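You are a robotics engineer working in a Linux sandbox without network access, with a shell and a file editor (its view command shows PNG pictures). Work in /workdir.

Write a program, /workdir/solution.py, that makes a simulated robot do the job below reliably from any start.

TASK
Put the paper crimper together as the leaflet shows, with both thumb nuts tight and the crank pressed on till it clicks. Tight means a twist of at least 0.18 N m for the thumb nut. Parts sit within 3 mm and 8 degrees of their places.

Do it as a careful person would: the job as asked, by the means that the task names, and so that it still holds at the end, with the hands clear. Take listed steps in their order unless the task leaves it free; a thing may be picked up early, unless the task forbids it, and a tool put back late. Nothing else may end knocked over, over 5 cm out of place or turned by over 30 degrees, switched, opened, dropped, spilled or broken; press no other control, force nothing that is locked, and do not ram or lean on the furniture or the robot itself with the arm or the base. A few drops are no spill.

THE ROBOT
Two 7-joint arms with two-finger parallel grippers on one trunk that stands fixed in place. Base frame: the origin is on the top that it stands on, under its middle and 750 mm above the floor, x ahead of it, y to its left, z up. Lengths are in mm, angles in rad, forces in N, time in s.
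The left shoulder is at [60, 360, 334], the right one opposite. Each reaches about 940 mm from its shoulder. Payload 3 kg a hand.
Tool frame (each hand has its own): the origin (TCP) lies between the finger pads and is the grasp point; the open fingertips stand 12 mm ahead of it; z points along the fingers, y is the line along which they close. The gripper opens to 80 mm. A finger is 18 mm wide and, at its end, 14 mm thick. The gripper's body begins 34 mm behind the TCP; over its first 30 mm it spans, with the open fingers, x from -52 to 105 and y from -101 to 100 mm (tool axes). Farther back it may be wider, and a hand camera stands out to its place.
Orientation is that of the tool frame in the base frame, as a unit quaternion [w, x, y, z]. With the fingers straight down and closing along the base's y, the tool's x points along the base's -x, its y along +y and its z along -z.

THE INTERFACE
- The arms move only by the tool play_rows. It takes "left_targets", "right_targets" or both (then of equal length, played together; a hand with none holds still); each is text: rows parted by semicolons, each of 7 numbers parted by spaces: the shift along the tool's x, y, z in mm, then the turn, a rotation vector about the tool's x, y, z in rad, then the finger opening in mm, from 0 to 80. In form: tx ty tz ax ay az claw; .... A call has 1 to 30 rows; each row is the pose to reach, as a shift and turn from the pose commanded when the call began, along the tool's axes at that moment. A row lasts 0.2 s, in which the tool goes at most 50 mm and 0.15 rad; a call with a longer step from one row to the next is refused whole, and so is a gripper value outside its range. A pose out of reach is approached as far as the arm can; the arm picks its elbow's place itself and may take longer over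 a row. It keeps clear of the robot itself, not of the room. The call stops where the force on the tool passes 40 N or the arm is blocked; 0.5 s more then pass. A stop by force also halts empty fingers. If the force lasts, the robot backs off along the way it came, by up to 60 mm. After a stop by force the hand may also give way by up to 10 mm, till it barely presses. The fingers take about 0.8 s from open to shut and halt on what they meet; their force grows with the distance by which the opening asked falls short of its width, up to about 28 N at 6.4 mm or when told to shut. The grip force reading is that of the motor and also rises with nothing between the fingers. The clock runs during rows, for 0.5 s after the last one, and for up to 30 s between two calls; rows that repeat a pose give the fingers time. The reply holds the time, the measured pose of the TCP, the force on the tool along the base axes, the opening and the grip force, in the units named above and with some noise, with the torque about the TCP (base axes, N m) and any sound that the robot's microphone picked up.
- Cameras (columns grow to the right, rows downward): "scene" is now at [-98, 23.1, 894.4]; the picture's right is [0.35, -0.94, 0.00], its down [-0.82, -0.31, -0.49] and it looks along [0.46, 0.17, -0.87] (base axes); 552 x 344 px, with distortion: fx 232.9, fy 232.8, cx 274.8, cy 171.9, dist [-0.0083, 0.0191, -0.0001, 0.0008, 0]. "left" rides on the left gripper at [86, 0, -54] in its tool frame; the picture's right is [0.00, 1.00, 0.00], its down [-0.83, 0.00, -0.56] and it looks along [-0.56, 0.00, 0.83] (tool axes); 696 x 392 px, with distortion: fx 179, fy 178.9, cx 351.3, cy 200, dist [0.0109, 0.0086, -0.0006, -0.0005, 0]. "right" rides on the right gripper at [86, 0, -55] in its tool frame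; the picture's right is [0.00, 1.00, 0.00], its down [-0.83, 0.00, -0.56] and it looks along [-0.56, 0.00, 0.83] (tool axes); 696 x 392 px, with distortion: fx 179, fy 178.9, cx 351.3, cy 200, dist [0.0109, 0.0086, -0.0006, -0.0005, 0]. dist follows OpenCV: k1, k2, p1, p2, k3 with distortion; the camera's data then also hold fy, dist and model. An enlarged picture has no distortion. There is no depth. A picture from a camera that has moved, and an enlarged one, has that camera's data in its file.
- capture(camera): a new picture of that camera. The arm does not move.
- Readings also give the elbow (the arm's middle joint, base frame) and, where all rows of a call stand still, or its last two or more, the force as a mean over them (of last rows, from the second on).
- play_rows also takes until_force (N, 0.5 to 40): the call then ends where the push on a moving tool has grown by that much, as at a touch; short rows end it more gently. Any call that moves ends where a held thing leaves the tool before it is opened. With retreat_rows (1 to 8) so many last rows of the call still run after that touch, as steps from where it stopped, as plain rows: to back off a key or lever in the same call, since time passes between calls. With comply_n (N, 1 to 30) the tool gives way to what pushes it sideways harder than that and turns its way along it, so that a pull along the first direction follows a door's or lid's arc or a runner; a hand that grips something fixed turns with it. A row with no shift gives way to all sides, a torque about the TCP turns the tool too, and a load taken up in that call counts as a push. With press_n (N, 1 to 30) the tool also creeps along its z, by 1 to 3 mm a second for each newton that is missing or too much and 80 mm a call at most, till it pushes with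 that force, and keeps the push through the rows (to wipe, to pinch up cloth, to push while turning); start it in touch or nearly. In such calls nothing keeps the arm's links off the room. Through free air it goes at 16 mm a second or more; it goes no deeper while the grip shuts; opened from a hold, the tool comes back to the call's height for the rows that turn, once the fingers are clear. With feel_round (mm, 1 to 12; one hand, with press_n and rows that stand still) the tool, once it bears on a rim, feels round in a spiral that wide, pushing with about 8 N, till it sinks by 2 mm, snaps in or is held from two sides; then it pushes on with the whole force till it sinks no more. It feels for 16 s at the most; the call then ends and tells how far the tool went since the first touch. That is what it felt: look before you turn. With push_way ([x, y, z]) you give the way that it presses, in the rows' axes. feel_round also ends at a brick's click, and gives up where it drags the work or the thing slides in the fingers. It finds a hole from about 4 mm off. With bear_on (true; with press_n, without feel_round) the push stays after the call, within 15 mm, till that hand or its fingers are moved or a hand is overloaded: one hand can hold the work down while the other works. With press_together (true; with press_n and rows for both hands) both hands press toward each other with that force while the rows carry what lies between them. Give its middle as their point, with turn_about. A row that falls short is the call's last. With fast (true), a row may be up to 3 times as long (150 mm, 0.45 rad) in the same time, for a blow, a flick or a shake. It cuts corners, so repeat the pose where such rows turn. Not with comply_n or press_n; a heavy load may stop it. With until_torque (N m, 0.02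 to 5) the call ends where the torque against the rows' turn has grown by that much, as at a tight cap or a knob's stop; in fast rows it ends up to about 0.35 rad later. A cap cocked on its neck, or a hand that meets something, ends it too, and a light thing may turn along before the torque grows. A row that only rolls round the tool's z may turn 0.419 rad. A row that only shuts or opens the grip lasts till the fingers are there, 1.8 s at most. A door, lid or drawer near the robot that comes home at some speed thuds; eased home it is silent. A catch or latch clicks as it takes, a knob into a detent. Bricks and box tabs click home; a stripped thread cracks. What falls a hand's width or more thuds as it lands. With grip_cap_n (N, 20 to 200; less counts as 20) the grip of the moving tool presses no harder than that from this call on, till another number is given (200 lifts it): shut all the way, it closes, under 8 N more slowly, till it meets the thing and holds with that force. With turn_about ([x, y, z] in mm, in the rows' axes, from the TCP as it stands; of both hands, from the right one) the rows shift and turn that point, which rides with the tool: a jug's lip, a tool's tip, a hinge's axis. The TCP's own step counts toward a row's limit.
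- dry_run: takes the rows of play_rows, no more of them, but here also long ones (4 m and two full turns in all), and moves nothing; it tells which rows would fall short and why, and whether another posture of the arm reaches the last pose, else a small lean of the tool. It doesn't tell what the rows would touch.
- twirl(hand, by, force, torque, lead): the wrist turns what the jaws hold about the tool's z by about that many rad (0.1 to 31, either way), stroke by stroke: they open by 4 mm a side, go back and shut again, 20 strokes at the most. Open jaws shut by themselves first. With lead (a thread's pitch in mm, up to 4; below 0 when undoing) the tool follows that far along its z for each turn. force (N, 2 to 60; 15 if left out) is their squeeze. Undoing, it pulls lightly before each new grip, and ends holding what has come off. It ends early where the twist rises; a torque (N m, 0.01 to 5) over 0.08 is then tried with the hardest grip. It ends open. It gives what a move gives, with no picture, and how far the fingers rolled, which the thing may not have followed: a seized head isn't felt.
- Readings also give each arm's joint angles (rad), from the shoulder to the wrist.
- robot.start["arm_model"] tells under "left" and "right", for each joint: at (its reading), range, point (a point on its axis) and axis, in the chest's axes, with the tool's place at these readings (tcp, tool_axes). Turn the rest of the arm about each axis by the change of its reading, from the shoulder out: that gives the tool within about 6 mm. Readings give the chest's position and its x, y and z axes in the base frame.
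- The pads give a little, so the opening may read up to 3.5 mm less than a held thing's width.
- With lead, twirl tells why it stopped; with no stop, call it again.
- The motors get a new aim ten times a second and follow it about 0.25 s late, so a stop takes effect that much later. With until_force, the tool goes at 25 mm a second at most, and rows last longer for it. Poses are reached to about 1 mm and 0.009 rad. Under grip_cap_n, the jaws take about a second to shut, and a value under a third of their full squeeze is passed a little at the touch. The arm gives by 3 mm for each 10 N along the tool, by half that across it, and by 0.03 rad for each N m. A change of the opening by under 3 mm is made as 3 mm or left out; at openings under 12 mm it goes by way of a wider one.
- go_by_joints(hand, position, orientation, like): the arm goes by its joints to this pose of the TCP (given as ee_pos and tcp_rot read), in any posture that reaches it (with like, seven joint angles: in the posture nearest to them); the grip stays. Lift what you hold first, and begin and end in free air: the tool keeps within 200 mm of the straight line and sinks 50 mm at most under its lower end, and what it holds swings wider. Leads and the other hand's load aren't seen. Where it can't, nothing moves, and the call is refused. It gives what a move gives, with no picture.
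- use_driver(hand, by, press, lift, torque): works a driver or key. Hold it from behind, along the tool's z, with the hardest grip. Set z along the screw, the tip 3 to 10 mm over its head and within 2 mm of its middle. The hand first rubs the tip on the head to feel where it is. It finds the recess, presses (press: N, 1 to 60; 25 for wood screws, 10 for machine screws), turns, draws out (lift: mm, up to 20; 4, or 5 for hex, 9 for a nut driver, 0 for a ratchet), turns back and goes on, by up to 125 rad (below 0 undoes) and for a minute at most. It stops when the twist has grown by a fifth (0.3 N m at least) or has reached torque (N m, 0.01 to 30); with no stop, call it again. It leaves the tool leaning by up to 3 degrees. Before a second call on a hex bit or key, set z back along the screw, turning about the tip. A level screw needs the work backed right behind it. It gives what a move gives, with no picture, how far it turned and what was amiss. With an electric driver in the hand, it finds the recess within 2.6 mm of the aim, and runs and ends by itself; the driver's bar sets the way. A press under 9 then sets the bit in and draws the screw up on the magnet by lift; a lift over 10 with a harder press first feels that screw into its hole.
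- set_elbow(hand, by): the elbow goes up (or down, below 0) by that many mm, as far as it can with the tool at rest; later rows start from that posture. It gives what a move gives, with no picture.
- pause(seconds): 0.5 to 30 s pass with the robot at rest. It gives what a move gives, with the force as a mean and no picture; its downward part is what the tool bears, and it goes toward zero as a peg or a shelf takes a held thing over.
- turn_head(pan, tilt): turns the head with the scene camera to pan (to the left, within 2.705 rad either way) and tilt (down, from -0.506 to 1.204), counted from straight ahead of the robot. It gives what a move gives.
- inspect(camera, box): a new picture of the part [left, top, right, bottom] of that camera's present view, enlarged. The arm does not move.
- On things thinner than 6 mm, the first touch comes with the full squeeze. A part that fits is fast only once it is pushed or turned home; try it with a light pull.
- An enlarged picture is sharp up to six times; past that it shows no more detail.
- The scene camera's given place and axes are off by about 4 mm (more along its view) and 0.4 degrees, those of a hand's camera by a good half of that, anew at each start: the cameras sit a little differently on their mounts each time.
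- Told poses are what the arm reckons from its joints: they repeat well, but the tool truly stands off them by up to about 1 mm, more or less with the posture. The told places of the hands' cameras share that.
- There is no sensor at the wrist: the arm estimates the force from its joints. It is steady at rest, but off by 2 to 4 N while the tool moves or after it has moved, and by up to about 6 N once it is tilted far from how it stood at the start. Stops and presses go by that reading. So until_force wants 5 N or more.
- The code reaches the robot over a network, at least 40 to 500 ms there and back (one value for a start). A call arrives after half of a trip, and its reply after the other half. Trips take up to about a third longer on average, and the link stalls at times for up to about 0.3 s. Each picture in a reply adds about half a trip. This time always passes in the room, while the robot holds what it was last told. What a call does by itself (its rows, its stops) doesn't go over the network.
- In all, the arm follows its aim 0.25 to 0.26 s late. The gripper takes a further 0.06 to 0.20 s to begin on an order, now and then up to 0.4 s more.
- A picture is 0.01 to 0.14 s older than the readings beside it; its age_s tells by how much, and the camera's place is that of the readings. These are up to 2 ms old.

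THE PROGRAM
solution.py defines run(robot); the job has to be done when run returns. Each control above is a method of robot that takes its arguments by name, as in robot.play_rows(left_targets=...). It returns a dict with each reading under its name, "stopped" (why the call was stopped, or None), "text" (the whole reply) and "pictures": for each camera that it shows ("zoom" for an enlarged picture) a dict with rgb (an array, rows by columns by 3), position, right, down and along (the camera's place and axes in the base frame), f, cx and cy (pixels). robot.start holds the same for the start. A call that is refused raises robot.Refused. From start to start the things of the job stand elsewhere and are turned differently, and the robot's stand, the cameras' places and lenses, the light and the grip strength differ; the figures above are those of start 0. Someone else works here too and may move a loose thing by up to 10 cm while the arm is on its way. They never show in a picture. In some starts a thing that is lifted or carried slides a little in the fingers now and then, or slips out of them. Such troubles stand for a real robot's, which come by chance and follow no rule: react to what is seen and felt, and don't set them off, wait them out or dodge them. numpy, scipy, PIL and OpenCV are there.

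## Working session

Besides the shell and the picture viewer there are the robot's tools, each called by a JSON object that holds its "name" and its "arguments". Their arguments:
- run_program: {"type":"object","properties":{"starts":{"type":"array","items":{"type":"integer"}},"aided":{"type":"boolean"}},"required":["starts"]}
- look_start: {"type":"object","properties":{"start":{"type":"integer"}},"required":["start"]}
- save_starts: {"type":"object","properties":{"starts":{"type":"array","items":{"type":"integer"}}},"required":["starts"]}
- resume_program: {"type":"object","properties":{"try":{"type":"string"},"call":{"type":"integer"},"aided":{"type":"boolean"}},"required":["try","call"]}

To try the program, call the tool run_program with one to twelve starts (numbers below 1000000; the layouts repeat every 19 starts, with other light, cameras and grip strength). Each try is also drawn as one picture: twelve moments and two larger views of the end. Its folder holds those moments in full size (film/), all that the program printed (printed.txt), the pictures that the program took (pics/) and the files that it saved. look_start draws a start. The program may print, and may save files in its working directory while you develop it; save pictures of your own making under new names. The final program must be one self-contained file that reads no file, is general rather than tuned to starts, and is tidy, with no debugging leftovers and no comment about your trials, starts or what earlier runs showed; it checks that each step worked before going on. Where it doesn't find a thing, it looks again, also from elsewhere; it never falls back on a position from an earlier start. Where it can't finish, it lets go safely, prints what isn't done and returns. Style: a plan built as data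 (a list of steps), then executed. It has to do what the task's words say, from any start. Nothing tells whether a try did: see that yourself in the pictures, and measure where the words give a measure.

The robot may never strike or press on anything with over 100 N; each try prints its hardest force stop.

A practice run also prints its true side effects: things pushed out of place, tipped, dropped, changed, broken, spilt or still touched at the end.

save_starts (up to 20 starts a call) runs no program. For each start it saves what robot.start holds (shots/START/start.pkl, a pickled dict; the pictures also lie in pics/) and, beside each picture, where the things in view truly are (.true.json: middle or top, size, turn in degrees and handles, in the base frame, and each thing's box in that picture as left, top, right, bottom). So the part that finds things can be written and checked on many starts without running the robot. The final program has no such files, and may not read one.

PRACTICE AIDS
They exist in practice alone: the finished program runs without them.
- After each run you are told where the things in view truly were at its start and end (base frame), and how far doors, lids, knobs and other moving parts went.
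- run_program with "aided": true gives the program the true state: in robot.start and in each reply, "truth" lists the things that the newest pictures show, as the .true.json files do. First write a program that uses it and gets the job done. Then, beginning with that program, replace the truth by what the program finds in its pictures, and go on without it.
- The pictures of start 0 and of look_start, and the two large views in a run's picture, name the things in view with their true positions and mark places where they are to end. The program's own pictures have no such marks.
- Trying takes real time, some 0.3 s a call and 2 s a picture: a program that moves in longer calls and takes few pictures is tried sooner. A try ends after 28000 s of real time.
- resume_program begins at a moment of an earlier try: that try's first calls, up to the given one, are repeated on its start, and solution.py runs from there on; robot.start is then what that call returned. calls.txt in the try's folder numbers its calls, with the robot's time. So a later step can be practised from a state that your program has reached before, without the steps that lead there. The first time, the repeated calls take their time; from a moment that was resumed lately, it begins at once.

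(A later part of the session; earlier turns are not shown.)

View /tmp/last042.png

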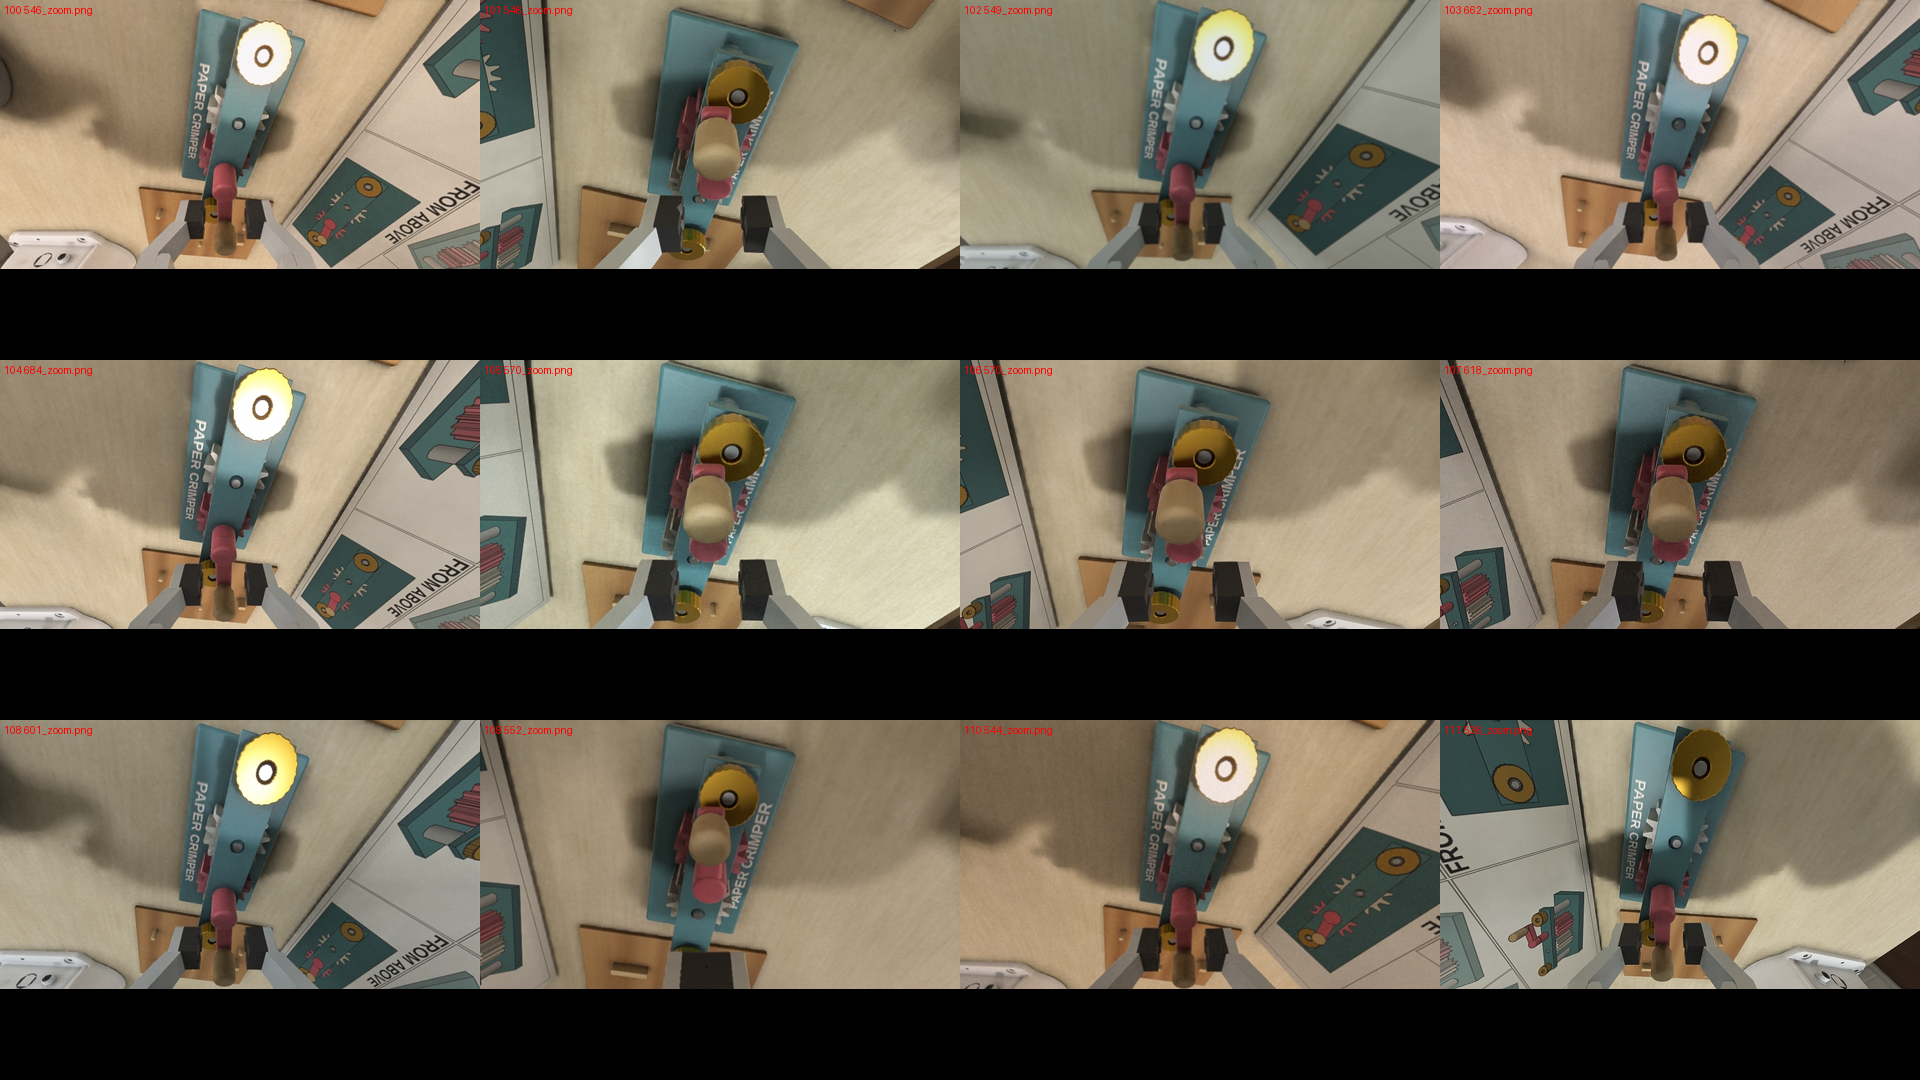

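{"name": "run_program", "arguments": {"starts": [112,113,114,115,116,117,118,119,120,121,122,123], "aided": false}}

```text
start 112: the program ran to its end; ended at 803 s after 513 calls; force stops 0; side effects: none; picture: runs/043_start112/film.png
truly, at the start (base frame, mm): crimper base middle [307.0, 94.0, 38.0], turned -87.0 degrees; idler roller middle [201.0, 370.0, 28.0], turned 18.0 degrees; drive roller middle [286.0, 295.0, 38.0], turned -113.0 degrees; spacer sleeve middle [251.0, -188.0, 26.0], turned 141.0 degrees; spacer sleeve middle [358.0, -146.0, 26.0], turned 38.0 degrees; bridge plate middle [360.0, 295.0, 22.0], turned -90.0 degrees; thumb nut middle [244.0, -107.0, 13.0], turned -93.0 degrees; thumb nut middle [393.0, -213.0, 10.0], turned -146.0 degrees; crank middle [322.0, -216.0, 11.0], turned 69.0 degrees; glue nozzle middle [530.0, -345.0, 169.0], turned to 120.0 degrees (shut 0.0, open 120.0); glue bottle collar middle [530.0, -345.0, 150.0], turned -128.0 degrees; glue bottle middle [530.0, -345.0, 78.0], turned -128.0 degrees; narrow three-petal cone middle [650.0, -310.0, 27.0], its own corners [[624.0, -282.0, 2.0], [638.0, -348.0, 2.0], [675.0, -338.0, 2.0], [680.0, -283.0, 1.0]], 67% lying open; crimper leaflet middle [549.0, 71.0, 133.0], turned -89.0 degrees; orange middle [696.0, -526.0, 106.0], turned -41.0 degrees; wide three-petal cone middle [650.0, -410.0, 18.0], its own corners [[614.0, -376.0, 16.0], [622.0, -450.0, 9.0], [641.0, -450.0, 30.0], [675.0, -404.0, 3.0]], 52% lying open
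truly, at the end (base frame, mm): crimper base middle [305.0, 93.0, 38.0], turned -89.0 degrees; idler roller middle [304.0, 115.0, 41.0], turned -60.0 degrees; drive roller middle [305.0, 72.0, 49.0], turned -127.0 degrees; spacer sleeve middle [305.0, 29.0, 35.0], turned 39.0 degrees; bridge plate middle [305.0, 94.0, 59.0], turned -90.0 degrees; thumb nut middle [304.0, 157.0, 70.0], turned -100.0 degrees; thumb nut middle [305.0, 29.0, 70.0], turned 67.0 degrees; crank middle [309.0, 56.0, 90.0], turned -77.0 degrees
truly, parts that move: glue nozzle turns from 0 (shut) to 120 (open) degrees: 120 at the start, 120 to 120 on the way, 120 at the end
The paper crimper is put together.

start 113: the program ran to its end; ended at 691 s after 494 calls; force stops 0; side effects: none; picture: runs/043_start113/film.png
truly, at the start (base frame, mm): crimper base middle [312.0, 1.0, 38.0], turned -87.0 degrees; idler roller middle [288.0, 265.0, 30.0], turned -112.0 degrees; drive roller middle [212.0, 167.0, 38.0], turned -67.0 degrees; spacer sleeve middle [423.0, -270.0, 20.0], turned -161.0 degrees; spacer sleeve middle [391.0, -314.0, 8.0], turned 17.0 degrees; bridge plate middle [353.0, 219.0, 22.0], turned -88.0 degrees; thumb nut middle [265.0, -161.0, 13.0], turned 28.0 degrees; thumb nut middle [339.0, -248.0, 13.0], turned 44.0 degrees; crank middle [262.0, -315.0, 12.0], turned 66.0 degrees; glue nozzle middle [530.0, -445.0, 169.0], turned to 120.0 degrees (shut 0.0, open 120.0); glue bottle collar middle [530.0, -445.0, 150.0], turned -128.0 degrees; glue bottle middle [530.0, -445.0, 78.0], turned -128.0 degrees; crimper leaflet middle [541.0, 13.0, 133.0], turned -90.0 degrees; bird house ornament middle [559.0, -707.0, 138.0], turned -144.0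 degrees; oval sign middle [550.0, -695.0, 91.0], turned -144.0 degrees; wide three-petal cone middle [650.0, -510.0, 18.0], its own corners [[614.0, -476.0, 16.0], [622.0, -550.0, 9.0], [641.0, -549.0, 30.0], [675.0, -504.0, 3.0]], 52% lying open
truly, at the end (base frame, mm): crimper base middle [310.0, 1.0, 38.0], turned -89.0 degrees; idler roller middle [310.0, 22.0, 41.0], turned -163.0 degrees; drive roller middle [311.0, -20.0, 49.0], turned -24.0 degrees; spacer sleeve middle [309.0, 65.0, 35.0], turned -83.0 degrees; spacer sleeve middle [311.0, -63.0, 35.0], turned -22.0 degrees; bridge plate middle [310.0, 1.0, 59.0], turned -89.0 degrees; thumb nut middle [309.0, 65.0, 70.0], turned -13.0 degrees; thumb nut middle [311.0, -63.0, 70.0], turned 39.0 degrees; crank middle [315.0, -37.0, 90.0], turned -76.0 degrees
truly, parts that move: glue nozzle turns from 0 (shut) to 120 (open) degrees: 120 at the start, 120 to 120 on the way, 120 at the end
The paper crimper is put together.

start 114: the program ran to its end; ended at 819 s after 557 calls; force stops 0; side effects: none; picture: runs/043_start114/film.png
truly, at the start (base frame, mm): crimper base middle [254.0, 84.0, 38.0], turned -89.0 degrees; idler roller middle [185.0, 380.0, 30.0], turned -47.0 degrees; drive roller middle [179.0, 261.0, 38.0], turned -5.0 degrees; spacer sleeve middle [224.0, -71.0, 26.0], turned -101.0 degrees; spacer sleeve middle [212.0, -29.0, 26.0], turned 135.0 degrees; bridge plate middle [310.0, 295.0, 22.0], turned -90.0 degrees; thumb nut middle [281.0, -192.0, 13.0], turned 120.0 degrees; thumb nut middle [332.0, -41.0, 13.0], turned 94.0 degrees; crank middle [275.0, -92.0, 15.0], turned -111.0 degrees; orange middle [647.0, -526.0, 106.0], turned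 -41.0 degrees; glue nozzle middle [480.0, -345.0, 169.0], turned to 120.0 degrees (shut 0.0, open 120.0); glue bottle collar middle [480.0, -345.0, 150.0], turned -128.0 degrees; one-petal cone middle [710.0, -370.0, 6.0], its own corners [[694.0, -359.0, 13.0], [692.0, -381.0, 11.0], [726.0, -372.0, 2.0], [727.0, -369.0, 2.0]], 84% lying open; narrow two-petal cone middle [710.0, -310.0, 7.0], its own corners [[684.0, -315.0, 15.0], [684.0, -317.0, 9.0], [709.0, -336.0, 11.0], [723.0, -296.0, 4.0]], 100% lying open; orange middle [674.0, -591.0, 164.0], turned -90.0 degrees; narrow three-petal cone middle [600.0, -310.0, 27.0], its own corners [[574.0, -282.0, 2.0], [588.0, -348.0, 2.0], [625.0, -338.0, 2.0], [630.0, -283.0, 1.0]], 67% lying open
truly, at the end (base frame, mm): crimper base middle [253.0, 85.0, 38.0], turned -90.0 degrees; idler roller middle [253.0, 107.0, 41.0], turned -162.0 degrees; drive roller middle [253.0, 64.0, 49.0], turned -27.0 degrees; spacer sleeve middle [253.0, 21.0, 35.0], turned -56.0 degrees; bridge plate middle [253.0, 86.0, 59.0], turned -90.0 degrees; thumb nut middle [253.0, 149.0, 70.0], turned 123.0 degrees; thumb nut middle [253.0, 21.0, 70.0], turned 92.0 degrees; crank middle [257.0, 48.0, 90.0], turned -78.0 degrees; art brush middle [-60.0, -590.0, 5.0], turned -90.0 degrees
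truly, parts that move: glue nozzle turns from 0 (shut) to 120 (open) degrees: 120 at the start, 120 to 120 on the way, 120 at the end
drive roller on the pink pin: the fingers met something on their way
The paper crimper is put together.

start 115: the program ran to its end; ended at 822 s after 544 calls; force stops 0; side effects: none; picture: runs/043_start115/film.png
truly, at the start (base frame, mm): crimper base middle [311.0, 44.0, 38.0], turned -84.0 degrees; idler roller middle [265.0, 329.0, 30.0], turned 91.0 degrees; drive roller middle [269.0, 218.0, 38.0], turned -41.0 degrees; spacer sleeve middle [368.0, -73.0, 26.0], turned -91.0 degrees; spacer sleeve middle [330.0, -198.0, 26.0], turned 19.0 degrees; bridge plate middle [360.0, 245.0, 22.0], turned -90.0 degrees; thumb nut middle [248.0, -182.0, 13.0], turned 157.0 degrees; thumb nut middle [350.0, -256.0, 8.0], turned -166.0 degrees; crank middle [282.0, -246.0, 13.0], turned -113.0 degrees; glue nozzle middle [530.0, -395.0, 169.0], turned to 120.0 degrees (shut 0.0, open 120.0); glue bottle collar middle [530.0, -395.0, 150.0], turned -128.0 degrees; crimper leaflet middle [546.0, 21.0, 133.0], turned -96.0 degrees; glue bottle middle [530.0, -395.0, 78.0], turned -128.0 degrees; orange middle [697.0, -576.0, 106.0], turned -41.0 degrees; bird house ornament middle [559.0, -657.0, 138.0], turned -144.0 degrees; orange middle [724.0, -641.0, 164.0], turned -90.0 degrees
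truly, at the end (base frame, mm): crimper base middle [310.0, 43.0, 38.0], turned -86.0 degrees; idler roller middle [308.0, 64.0, 41.0], turned -59.0 degrees; drive roller middle [312.0, 22.0, 49.0], turned 55.0 degrees; bridge plate middle [310.0, 43.0, 59.0], turned -86.0 degrees; thumb nut middle [315.0, -21.0, 70.0], turned 129.0 degrees; thumb nut middle [305.0, 107.0, 70.0], turned -169.0 degrees; crank middle [317.0, 5.0, 90.0], turned -74.0 degrees
truly, parts that move: glue nozzle turns from 0 (shut) to 120 (open) degrees: 120 at the start, 120 to 120 on the way, 120 at the end; sixty second key slides from 0 (shut) to 2 (open) mm: -0 at the start, -0 to -0 on the way, -0 at the end; thirty second key slides from 0 (shut) to 2 (open) mm: -0 at the start, -0 to -0 on the way, -0 at the end
crank on the drive shaft: the fingers met something on their way
The paper crimper is put together.

start 116: the program ran to its end; ended at 749 s after 505 calls; force stops 0; side effects: none; picture: runs/043_start116/film.png
truly, at the start (base frame, mm): crimper base middle [315.0, 40.0, 38.0], turned -90.0 degrees; idler roller middle [220.0, 238.0, 30.0], turned -16.0 degrees; drive roller middle [210.0, 153.0, 36.0], turned -115.0 degrees; spacer sleeve middle [405.0, -205.0, 26.0], turned 18.0 degrees; spacer sleeve middle [224.0, -276.0, 8.0], turned 179.0 degrees; bridge plate middle [360.0, 245.0, 22.0], turned -90.0 degrees; thumb nut middle [206.0, -137.0, 8.0], turned 139.0 degrees; thumb nut middle [262.0, -181.0, 13.0], turned -47.0 degrees; crank middle [285.0, -77.0, 12.0], turned -32.0 degrees; glue nozzle middle [530.0, -395.0, 169.0], turned to 120.0 degrees (shut 0.0, open 120.0); glue bottle collar middle [530.0, -395.0, 150.0],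 turned -128.0 degrees; crimper leaflet middle [544.0, 30.0, 133.0], turned -93.0 degrees; glue bottle middle [530.0, -395.0, 78.0], turned -128.0 degrees; narrow three-petal cone middle [650.0, -360.0, 27.0], its own corners [[624.0, -332.0, 2.0], [638.0, -398.0, 2.0], [675.0, -388.0, 2.0], [680.0, -333.0, 1.0]], 67% lying open; flattened three-petal cone middle [650.0, -260.0, 12.0], its own corners [[642.0, -239.0, 1.0], [615.0, -288.0, 0.0], [701.0, -304.0, 5.0], [647.0, -238.0, 3.0]], 64% lying open; fittings board middle [315.0, -165.0, 12.0], turned -90.0 degrees
truly, at the end (base frame, mm): crimper base middle [315.0, 38.0, 38.0], turned -91.0 degrees; idler roller middle [315.0, 59.0, 41.0], turned -115.0 degrees; drive roller middle [314.0, 17.0, 49.0], turned -52.0 degrees; bridge plate middle [314.0, 38.0, 59.0], turned -91.0 degrees; thumb nut middle [314.0, -26.0, 70.0], turned 108.0 degrees; thumb nut middle [316.0, 102.0, 70.0], turned -94.0 degrees; crank middle [317.0, 0.0, 90.0], turned -78.0 degrees
truly, parts that move: glue nozzle turns from 0 (shut) to 120 (open) degrees: 120 at the start, 120 to 120 on the way, 120 at the end; sixty second key slides from 0 (shut) to 2 (open) mm: -0 at the start, -0 to -0 on the way, -0 at the end; thirty second key slides from 0 (shut) to 2 (open) mm: -0 at the start, -0 to -0 on the way, -0 at the end
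The paper crimper is put together.

start 117: the program ran to its end; ended at 847 s after 583 calls; force stops 0; side effects: none; picture: runs/043_start117/film.png
truly, at the start (base frame, mm): crimper base middle [345.0, 36.0, 38.0], turned -78.0 degrees; idler roller middle [263.0, 320.0, 30.0], turned -156.0 degrees; drive roller middle [220.0, 226.0, 38.0], turned 73.0 degrees; spacer sleeve middle [221.0, -230.0, 26.0], turned -132.0 degrees; spacer sleeve middle [352.0, -78.0, 26.0], turned 5.0 degrees; bridge plate middle [360.0, 245.0, 22.0], turned -90.0 degrees; thumb nut middle [402.0, -222.0, 13.0], turned 50.0 degrees; thumb nut middle [236.0, -99.0, 13.0], turned 10.0 degrees; crank middle [364.0, -132.0, 15.0], turned 94.0 degrees; glue nozzle middle [530.0, -395.0, 169.0], turned to 120.0 degrees (shut 0.0, open 120.0); glue bottle collar middle [530.0, -395.0, 150.0], turned -128.0 degrees; glue bottle middle [530.0, -395.0, 78.0], turned -128.0 degrees; flattened three-petal cone middle [650.0, -260.0, 12.0], its own corners [[642.0, -239.0, 1.0], [615.0, -288.0, 0.0], [701.0, -304.0, 5.0], [647.0, -239.0, 3.0]], 64% lying open; narrow three-petal cone middle [650.0, -360.0, 27.0], its own corners [[624.0, -332.0, 2.0], [638.0, -398.0, 2.0], [675.0, -388.0, 2.0], [680.0, -333.0, 1.0]], 67% lying open; wide two-petal cone middle [760.0, -280.0, 11.0], its own corners [[730.0, -273.0, 23.0], [750.0, -307.0, 1.0], [761.0, -314.0, 15.0], [778.0, -265.0, 4.0]], 48% lying open; wide three-petal cone middle [650.0, -460.0, 18.0], its own corners [[614.0, -426.0, 16.0], [622.0, -500.0, 9.0], [641.0, -500.0, 30.0], [675.0, -454.0, 3.0]], 52% lying open
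truly, at the end (base frame, mm): crimper base middle [346.0, 35.0, 38.0], turned -82.0 degrees; idler roller middle [343.0, 56.0, 41.0], turned 151.0 degrees; drive roller middle [349.0, 14.0, 49.0], turned 139.0 degrees; spacer sleeve middle [355.0, -28.0, 35.0], turned 150.0 degrees; bridge plate middle [346.0, 35.0, 59.0], turned -82.0 degrees; thumb nut middle [337.0, 98.0, 70.0], turned 103.0 degrees; thumb nut middle [355.0, -29.0, 70.0], turned 6.0 degrees; crank middle [355.0, -2.0, 90.0], turned -69.0 degrees
truly, parts that move: glue nozzle turns from 0 (shut) to 120 (open) degrees: 120 at the start, 120 to 120 on the way, 120 at the end
The paper crimper is put together.

start 118: the program ran to its end; ended at 873 s after 635 calls; force stops 0; side effects: none; picture: runs/043_start118/film.png
truly, at the start (base frame, mm): crimper base middle [304.0, 32.0, 38.0], turned -92.0 degrees; idler roller middle [230.0, 265.0, 30.0], turned 146.0 degrees; drive roller middle [251.0, 166.0, 38.0], turned -84.0 degrees; spacer sleeve middle [336.0, -244.0, 26.0], turned 3.0 degrees; spacer sleeve middle [355.0, -99.0, 26.0], turned -11.0 degrees; bridge plate middle [360.0, 245.0, 22.0], turned -90.0 degrees; thumb nut middle [216.0, -157.0, 13.0], turned 156.0 degrees; thumb nut middle [276.0, -250.0, 13.0], turned -19.0 degrees; crank middle [406.0, -223.0, 12.0], turned 45.0 degrees; glue nozzle middle [530.0, -395.0, 169.0], turned to 120.0 degrees (shut 0.0, open 120.0); glue bottle collar middle [530.0, -395.0, 150.0], turned -128.0 degrees; crimper leaflet middle [539.0, 44.0, 133.0], turned -93.0 degrees; glue bottle middle [530.0, -395.0, 78.0], turned -128.0 degrees; glue dish middle [610.0, 395.0, 18.0], turned -90.0 degrees; bud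 vase middle [740.0, 450.0, 70.0], turned -90.0 degrees; fittings board middle [302.0, -169.0, 12.0], turned -95.0 degrees
truly, at the end (base frame, mm): crimper base middle [302.0, 31.0, 38.0], turned -93.0 degrees; idler roller middle [303.0, 52.0, 41.0], turned 39.0 degrees; drive roller middle [302.0, 10.0, 49.0], turned -29.0 degrees; bridge plate middle [302.0, 31.0, 59.0], turned -93.0 degrees; thumb nut middle [299.0, -33.0, 70.0], turned 138.0 degrees; thumb nut middle [305.0, 94.0, 70.0], turned 32.0 degrees; crank middle [304.0, -7.0, 90.0], turned -81.0 degrees
truly, parts that move: glue nozzle turns from 0 (shut) to 120 (open) degrees: 120 at the start, 120 to 120 on the way, 120 at the end; sixty second key slides from 0 (shut) to 2 (open) mm: -0 at the start, -0 to -0 on the way, -0 at the end; thirty second key slides from 0 (shut) to 2 (open) mm: -0 at the start, -0 to -0 on the way, -0 at the end
first thumb nut on its post: the thumb nut is no longer in the hand
second thumb nut on its post: the thumb nut is no longer in the hand
second thumb nut on its post: the fingers did not close on the thumb nut
The paper crimper is put together.

start 119: the program ran to its end; ended at 777 s after 542 calls; force stops 0; side effects: none; picture: runs/043_start119/film.png
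truly, at the start (base frame, mm): crimper base middle [265.0, -10.0, 38.0], turned -90.0 degrees; idler roller middle [180.0, 236.0, 30.0], turned 5.0 degrees; drive roller middle [236.0, 173.0, 38.0], turned 2.0 degrees; spacer sleeve middle [218.0, -219.0, 26.0], turned 167.0 degrees; spacer sleeve middle [327.0, -136.0, 26.0], turned -105.0 degrees; bridge plate middle [302.0, 185.0, 22.0], turned -89.0 degrees; thumb nut middle [271.0, -236.0, 13.0], turned 161.0 degrees; thumb nut middle [180.0, -301.0, 13.0], turned 112.0 degrees; crank middle [164.0, -128.0, 11.0], turned 47.0 degrees; glue nozzle middle [480.0, -445.0, 169.0], turned to 120.0 degrees (shut 0.0, open 120.0); glue bottle collar middle [480.0, -445.0, 150.0], turned -128.0 degrees; glue bottle middle [480.0, -445.0, 78.0], turned -128.0 degrees; narrow three-petal cone middle [600.0, -410.0, 27.0], its own corners [[574.0, -382.0, 2.0], [588.0, -448.0, 2.0], [625.0, -438.0, 2.0], [630.0, -383.0, 1.0]], 67% lying open; wide three-petal cone middle [600.0, -510.0, 18.0], its own corners [[564.0, -476.0, 16.0], [572.0, -550.0, 9.0], [591.0, -549.0, 30.0], [625.0, -504.0, 3.0]], 52% lying open; flattened three-petal cone middle [600.0, -310.0, 12.0], its own corners [[592.0, -289.0, 1.0], [565.0, -338.0, 0.0], [651.0, -354.0, 5.0], [597.0, -288.0, 3.0]], 64% lying open; crimper leaflet middle [497.0, 6.0, 133.0], turned -93.0 degrees
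truly, at the end (base frame, mm): crimper base middle [264.0, -9.0, 38.0], turned -91.0 degrees; idler roller middle [264.0, 12.0, 41.0], turned -120.0 degrees; drive roller middle [264.0, -30.0, 49.0], turned 32.0 degrees; spacer sleeve middle [265.0, 54.0, 35.0], turned 174.0 degrees; bridge plate middle [264.0, -9.0, 59.0], turned -91.0 degrees; thumb nut middle [265.0, 55.0, 70.0], turned 79.0 degrees; thumb nut middle [263.0, -73.0, 70.0], turned 91.0 degrees; crank middle [268.0, -47.0, 90.0], turned -77.0 degrees; art brush middle [-60.0, -690.0, 5.0], turned -90.0 degrees
truly, parts that move: glue nozzle turns from 0 (shut) to 120 (open) degrees: 120 at the start, 120 to 120 on the way, 120 at the end; glue gun switch slides from 0 (shut) to 9 (open) mm: 0 at the start, 0 to 0 on the way, 0 at the end
second thumb nut on its post: the thumb nut is no longer in the hand
The paper crimper is put together.

start 120: the program ran to its end; ended at 1230 s after 818 calls; force stops 0; side effects: none; picture: runs/043_start120/film.png
truly, at the start (base frame, mm): crimper base middle [264.0, 91.0, 38.0], turned -84.0 degrees; idler roller middle [237.0, 371.0, 30.0], turned -48.0 degrees; drive roller middle [239.0, 275.0, 38.0], turned -22.0 degrees; spacer sleeve middle [255.0, -30.0, 26.0], turned -95.0 degrees; spacer sleeve middle [315.0, -32.0, 26.0], turned -72.0 degrees; bridge plate middle [310.0, 295.0, 22.0], turned -90.0 degrees; thumb nut middle [274.0, -81.0, 13.0], turned -54.0 degrees; thumb nut middle [329.0, -165.0, 13.0], turned 23.0 degrees; crank middle [259.0, -168.0, 15.0], turned 42.0 degrees; glue nozzle middle [480.0, -345.0, 169.0], turned to 120.0 degrees (shut 0.0, open 120.0); flattened three-petal cone middle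 [600.0, -210.0, 12.0], its own corners [[592.0, -189.0, 1.0], [565.0, -238.0, 0.0], [651.0, -254.0, 5.0], [597.0, -188.0, 3.0]], 64% lying open; glue bottle collar middle [480.0, -345.0, 150.0], turned -128.0 degrees; crimper leaflet middle [489.0, 166.0, 133.0], turned -90.0 degrees; wide two-petal cone middle [710.0, -230.0, 11.0], its own corners [[680.0, -223.0, 23.0], [700.0, -257.0, 1.0], [711.0, -264.0, 15.0], [728.0, -215.0, 4.0]], 48% lying open; narrow three-petal cone middle [600.0, -310.0, 27.0], its own corners [[574.0, -282.0, 2.0], [588.0, -348.0, 2.0], [625.0, -338.0, 2.0], [630.0, -283.0, 1.0]], 67% lying open; glue bottle middle [480.0, -345.0, 78.0], turned -128.0 degrees
truly, at the end (base frame, mm): crimper base middle [264.0, 89.0, 38.0], turned -86.0 degrees; idler roller middle [262.0, 110.0, 41.0], turned 180.0 degrees; drive roller middle [266.0, 67.0, 49.0], turned -27.0 degrees; spacer sleeve middle [268.0, 25.0, 35.0], turned -62.0 degrees; bridge plate middle [264.0, 89.0, 59.0], turned -86.0 degrees; thumb nut middle [269.0, 25.0, 70.0], turned -80.0 degrees; thumb nut middle [260.0, 152.0, 70.0], turned -57.0 degrees; crank middle [271.0, 51.0, 90.0], turned -73.0 degrees; art brush middle [-60.0, -590.0, 5.0], turned -90.0 degrees
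truly, parts that move: glue nozzle turns from 0 (shut) to 120 (open) degrees: 120 at the start, 120 to 120 on the way, 120 at the end
second thumb nut on its post: the thumb nut is no longer in the hand
second thumb nut on its post: the thumb nut is no longer in the hand
second thumb nut on its post: the thumb nut is no longer in the hand
second thumb nut on its post: the thumb nut does not go on
The paper crimper is put together.

start 121: the program ran to its end; ended at 702 s after 491 calls; force stops 0; side effects: none; picture: runs/043_start121/film.png
truly, at the start (base frame, mm): crimper base middle [304.0, 36.0, 38.0], turned -91.0 degrees; idler roller middle [241.0, 324.0, 30.0], turned -54.0 degrees; drive roller middle [300.0, 205.0, 38.0], turned -18.0 degrees; spacer sleeve middle [230.0, -248.0, 26.0], turned 65.0 degrees; spacer sleeve middle [239.0, -187.0, 26.0], turned 26.0 degrees; bridge plate middle [360.0, 245.0, 22.0], turned -90.0 degrees; thumb nut middle [385.0, -124.0, 13.0], turned 171.0 degrees; thumb nut middle [277.0, -131.0, 13.0], turned 4.0 degrees; crank middle [383.0, -235.0, 14.0], turned -46.0 degrees; glue nozzle middle [530.0, -395.0, 169.0], turned to 120.0 degrees (shut 0.0, open 120.0); glue bottle collar middle [530.0, -395.0, 150.0], turned -128.0 degrees; crimper leaflet middle [542.0, 88.0, 133.0], turned -94.0 degrees; glue bottle middle [530.0, -395.0, 78.0], turned -128.0 degrees; narrow three-petal cone middle [650.0, -360.0, 27.0], its own corners [[624.0, -332.0, 2.0], [638.0, -398.0, 2.0], [675.0, -388.0, 2.0], [680.0, -333.0, 1.0]], 67% lying open; orange middle [697.0, -576.0, 106.0], turned -41.0 degrees; wide three-petal cone middle [650.0, -460.0, 18.0], its own corners [[614.0, -426.0, 16.0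], [622.0, -500.0, 9.0], [641.0, -499.0, 30.0], [675.0, -454.0, 3.0]], 52% lying open
truly, at the end (base frame, mm): crimper base middle [302.0, 34.0, 38.0], turned -94.0 degrees; idler roller middle [304.0, 55.0, 41.0], turned -144.0 degrees; drive roller middle [301.0, 13.0, 49.0], turned -1.0 degrees; bridge plate middle [303.0, 35.0, 59.0], turned -94.0 degrees; thumb nut middle [307.0, 98.0, 70.0], turned -180.0 degrees; thumb nut middle [298.0, -30.0, 70.0], turned -13.0 degrees; crank middle [303.0, -4.0, 90.0], turned -82.0 degrees
truly, parts that move: glue nozzle turns from 0 (shut) to 120 (open) degrees: 120 at the start, 120 to 120 on the way, 120 at the end
The paper crimper is put together.

start 122: the program ran to its end; ended at 948 s after 622 calls; force stops 0; side effects: none; picture: runs/043_start122/film.png
truly, at the start (base frame, mm): crimper base middle [314.0, -6.0, 38.0], turned -85.0 degrees; idler roller middle [206.0, 295.0, 28.0], turned 94.0 degrees; drive roller middle [305.0, 140.0, 38.0], turned -172.0 degrees; spacer sleeve middle [271.0, -146.0, 26.0], turned -31.0 degrees; spacer sleeve middle [371.0, -266.0, 26.0], turned -105.0 degrees; bridge plate middle [360.0, 195.0, 22.0], turned -90.0 degrees; thumb nut middle [279.0, -302.0, 11.0], turned 8.0 degrees; thumb nut middle [347.0, -123.0, 13.0], turned -101.0 degrees; crank middle [321.0, -202.0, 15.0], turned -35.0 degrees; glue nozzle middle [530.0, -445.0, 169.0], turned to 120.0 degrees (shut 0.0, open 120.0); glue bottle collar middle [530.0, -445.0, 150.0], turned -128.0 degrees; crimper leaflet middle [534.0, 17.0, 133.0], turned -91.0 degrees; glue bottle middle [530.0, -445.0, 78.0], turned -128.0 degrees; fittings board middle [308.0, -205.0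, 12.0], turned -87.0 degrees; narrow three-petal cone middle [650.0, -410.0, 27.0], its own corners [[624.0, -382.0, 2.0], [638.0, -448.0, 2.0], [675.0, -438.0, 2.0], [680.0, -383.0, 1.0]], 67% lying open; flattened three-petal cone middle [650.0, -310.0, 12.0], its own corners [[642.0, -289.0, 1.0], [615.0, -338.0, 0.0], [701.0, -354.0, 5.0], [647.0, -288.0, 3.0]], 64% lying open
truly, at the end (base frame, mm): crimper base middle [313.0, -4.0, 38.0], turned -86.0 degrees; idler roller middle [311.0, 17.0, 41.0], turned 44.0 degrees; drive roller middle [315.0, -25.0, 49.0], turned 160.0 degrees; bridge plate middle [313.0, -4.0, 59.0], turned -87.0 degrees; thumb nut middle [309.0, 60.0, 70.0], turned 157.0 degrees; thumb nut middle [317.0, -68.0, 70.0], turned -114.0 degrees; crank middle [320.0, -42.0, 90.0], turned -72.0 degrees
truly, parts that move: glue nozzle turns from 0 (shut) to 120 (open) degrees: 120 at the start, 120 to 120 on the way, 120 at the end; thirty second key slides from 0 (shut) to 2 (open) mm: -0 at the start, -0 to -0 on the way, -0 at the end; sixty second key slides from 0 (shut) to 2 (open) mm: -0 at the start, -0 to -0 on the way, -0 at the end
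first thumb nut on its post: the thumb nut is no longer in the hand
first thumb nut on its post: the thumb nut is no longer in the hand
first thumb nut on its post: the thumb nut is not where it was seen
The paper crimper is put together.

start 123: the program ran to its end; ended at 757 s after 501 calls; force stops 0; side effects: none; picture: runs/043_start123/film.png
truly, at the start (base frame, mm): crimper base middle [310.0, 44.0, 38.0], turned -91.0 degrees; idler roller middle [218.0, 345.0, 28.0], turned -171.0 degrees; drive roller middle [285.0, 231.0, 38.0], turned 6.0 degrees; spacer sleeve middle [193.0, -234.0, 8.0], turned -94.0 degrees; spacer sleeve middle [406.0, -95.0, 26.0], turned -176.0 degrees; bridge plate middle [360.0, 245.0, 22.0], turned -90.0 degrees; thumb nut middle [367.0, -264.0, 8.0], turned -34.0 degrees; thumb nut middle [297.0, -242.0, 13.0], turned -23.0 degrees; crank middle [297.0, -181.0, 15.0], turned -135.0 degrees; glue nozzle middle [530.0, -395.0, 169.0], turned to 120.0 degrees (shut 0.0, open 120.0); glue bottle collar middle [530.0, -395.0, 150.0], turned -128.0 degrees; glue bottle middle [530.0, -395.0, 78.0], turned -128.0 degrees; crimper leaflet middle [547.0, 52.0, 133.0], turned -85.0 degrees; flattened three-petal cone middle [650.0, -260.0, 12.0], its own corners [[642.0, -239.0, 1.0], [615.0, -288.0, 0.0], [701.0, -304.0, 5.0], [647.0, -239.0, 3.0]], 64% lying open; narrow three-petal cone middle [650.0, -360.0, 27.0], its own corners [[624.0, -332.0, 2.0], [638.0, -398.0, 2.0], [675.0, -388.0, 2.0], [680.0, -333.0, 1.0]], 67% lying open; wide two-petal cone middle [760.0, -280.0, 11.0], its own corners [[730.0, -273.0, 23.0], [750.0, -307.0, 1.0], [761.0, -314.0, 15.0], [778.0, -265.0, 4.0]], 48% lying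 open
truly, at the end (base frame, mm): crimper base middle [310.0, 43.0, 38.0], turned -92.0 degrees; idler roller middle [310.0, 64.0, 41.0], turned 114.0 degrees; drive roller middle [309.0, 23.0, 49.0], turned -1.0 degrees; bridge plate middle [310.0, 43.0, 59.0], turned -93.0 degrees; thumb nut middle [312.0, 107.0, 70.0], turned -88.0 degrees; thumb nut middle [307.0, -21.0, 70.0], turned -44.0 degrees; crank middle [312.0, 6.0, 90.0], turned -80.0 degrees
truly, parts that move: glue nozzle turns from 0 (shut) to 120 (open) degrees: 120 at the start, 120 to 120 on the way, 120 at the end
The paper crimper is put together.
```

View /workdir/runs/043_start120/film.png

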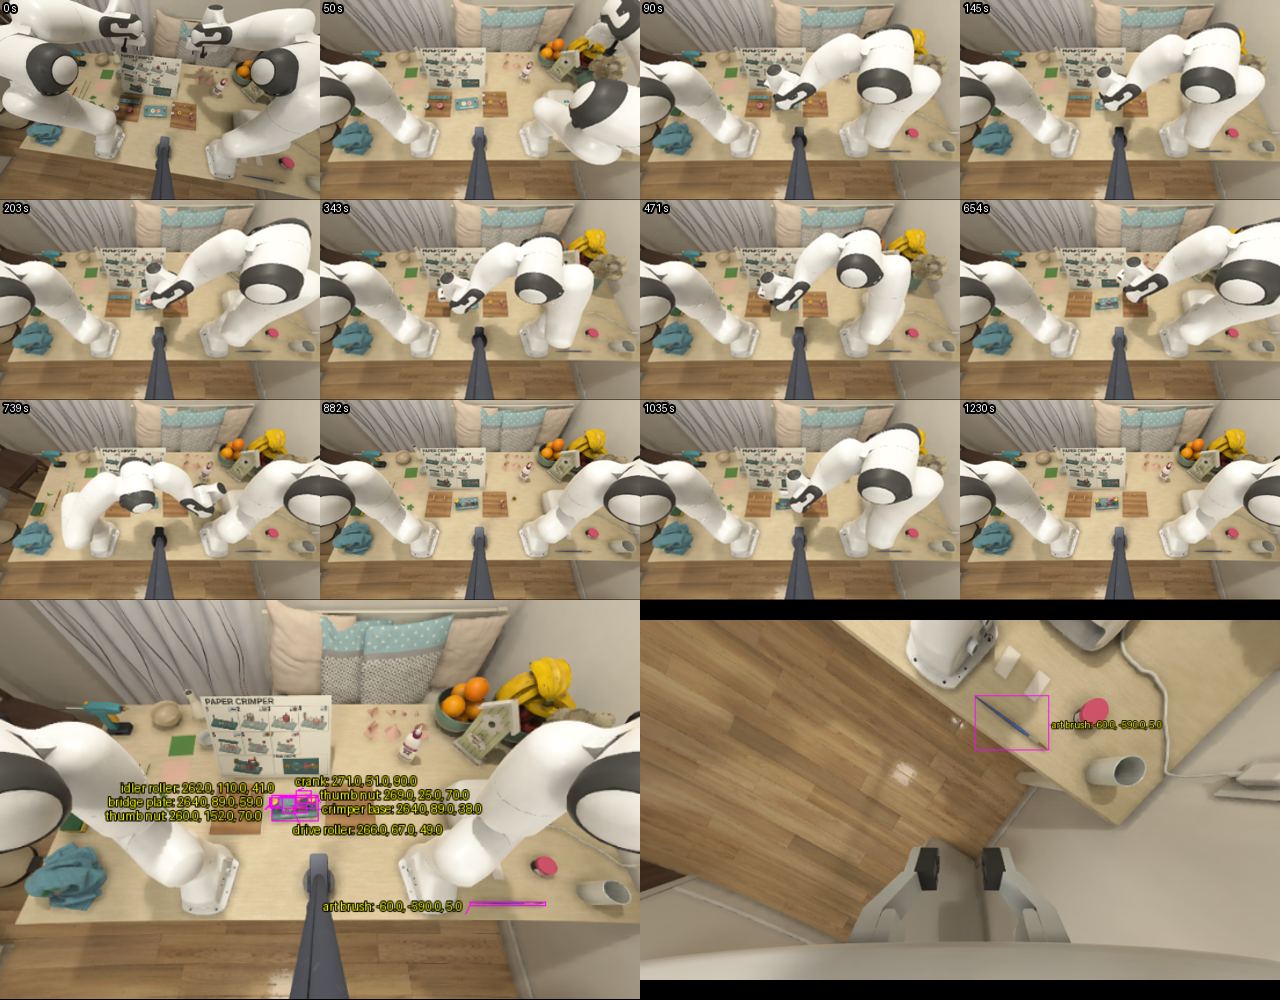

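```bash
cd /workdir; grep -n "no longer in the hand" solution.py; cat dev/tr.sh dev/calls.sh dev/build.sh; wc -l src/*; sed -n 1,5p runs/043_start120/calls.txt; cat runs/043_start120/printed.txt
```

```text
904:                raise Setback(f'the {lost.kind} is no longer in the hand')
#!/bin/sh
# tr.sh run [from-step] : digest without the calls
awk -v s="${2:-0}" '/^STEP/{on=($2>=s)} on' /workdir/runs/$1/trace.txt | grep -E '^(STEP| SETBACK| CHAOS| MOUNT| TIP| GRASP| HOLD| LOCATE|END|   REFUSED|Traceback|  File|[A-Za-z]*Error)|stopped|Stopped|out of reach' | cut -c1-${3:-230}
#!/bin/sh
# calls.sh run step : the calls of one step, shortened
awk -v s="$2" '/^STEP/{on=($2==s)} on' /workdir/runs/$1/trace.txt | sed -E 's/(left_ta|right_t)=//; s/ rows \.\./r /; s/like=\[[^]]*\] positio=\[[^]]*\]//; s/-> [lr] //; s/ +/ /g; s/ play//; s/ mid \[[^]]*\]//; s/-0 /0 /g' | cut -c1-${3:-200}
#!/bin/sh
# build.sh final | build.sh [resume-state] [stop-after-step]
cd /workdir
cat src/*.py > solution.py
[ "$1" = final ] && exit 0
cat dev/trace.py >> solution.py
[ -n "$1" ] && [ "$1" != - ] && sed -i "s#^RESUME = None#RESUME = '/workdir/$1'#" solution.py
[ -n "$2" ] && sed -i "s#^STOP_AFTER = None#STOP_AFTER = $2#" solution.py
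python3 -m py_compile solution.py && wc -l solution.py
   65 src/10_geometry.py
  232 src/20_shapes.py
  157 src/30_vision.py
  291 src/40_survey.py
  240 src/50_arm.py
  378 src/60_plan.py
  709 src/70_job.py
 2072 total
1 1.3 s play_rows
2 3.7 s go_by_joints
3 7.1 s go_by_joints
4 8.5 s play_rows
5 11.1 s go_by_joints
second thumb nut on its post: the thumb nut is no longer in the hand
second thumb nut on its post: the thumb nut is no longer in the hand
second thumb nut on its post: the thumb nut is no longer in the hand
second thumb nut on its post: the thumb nut does not go on
The paper crimper is put together.
```

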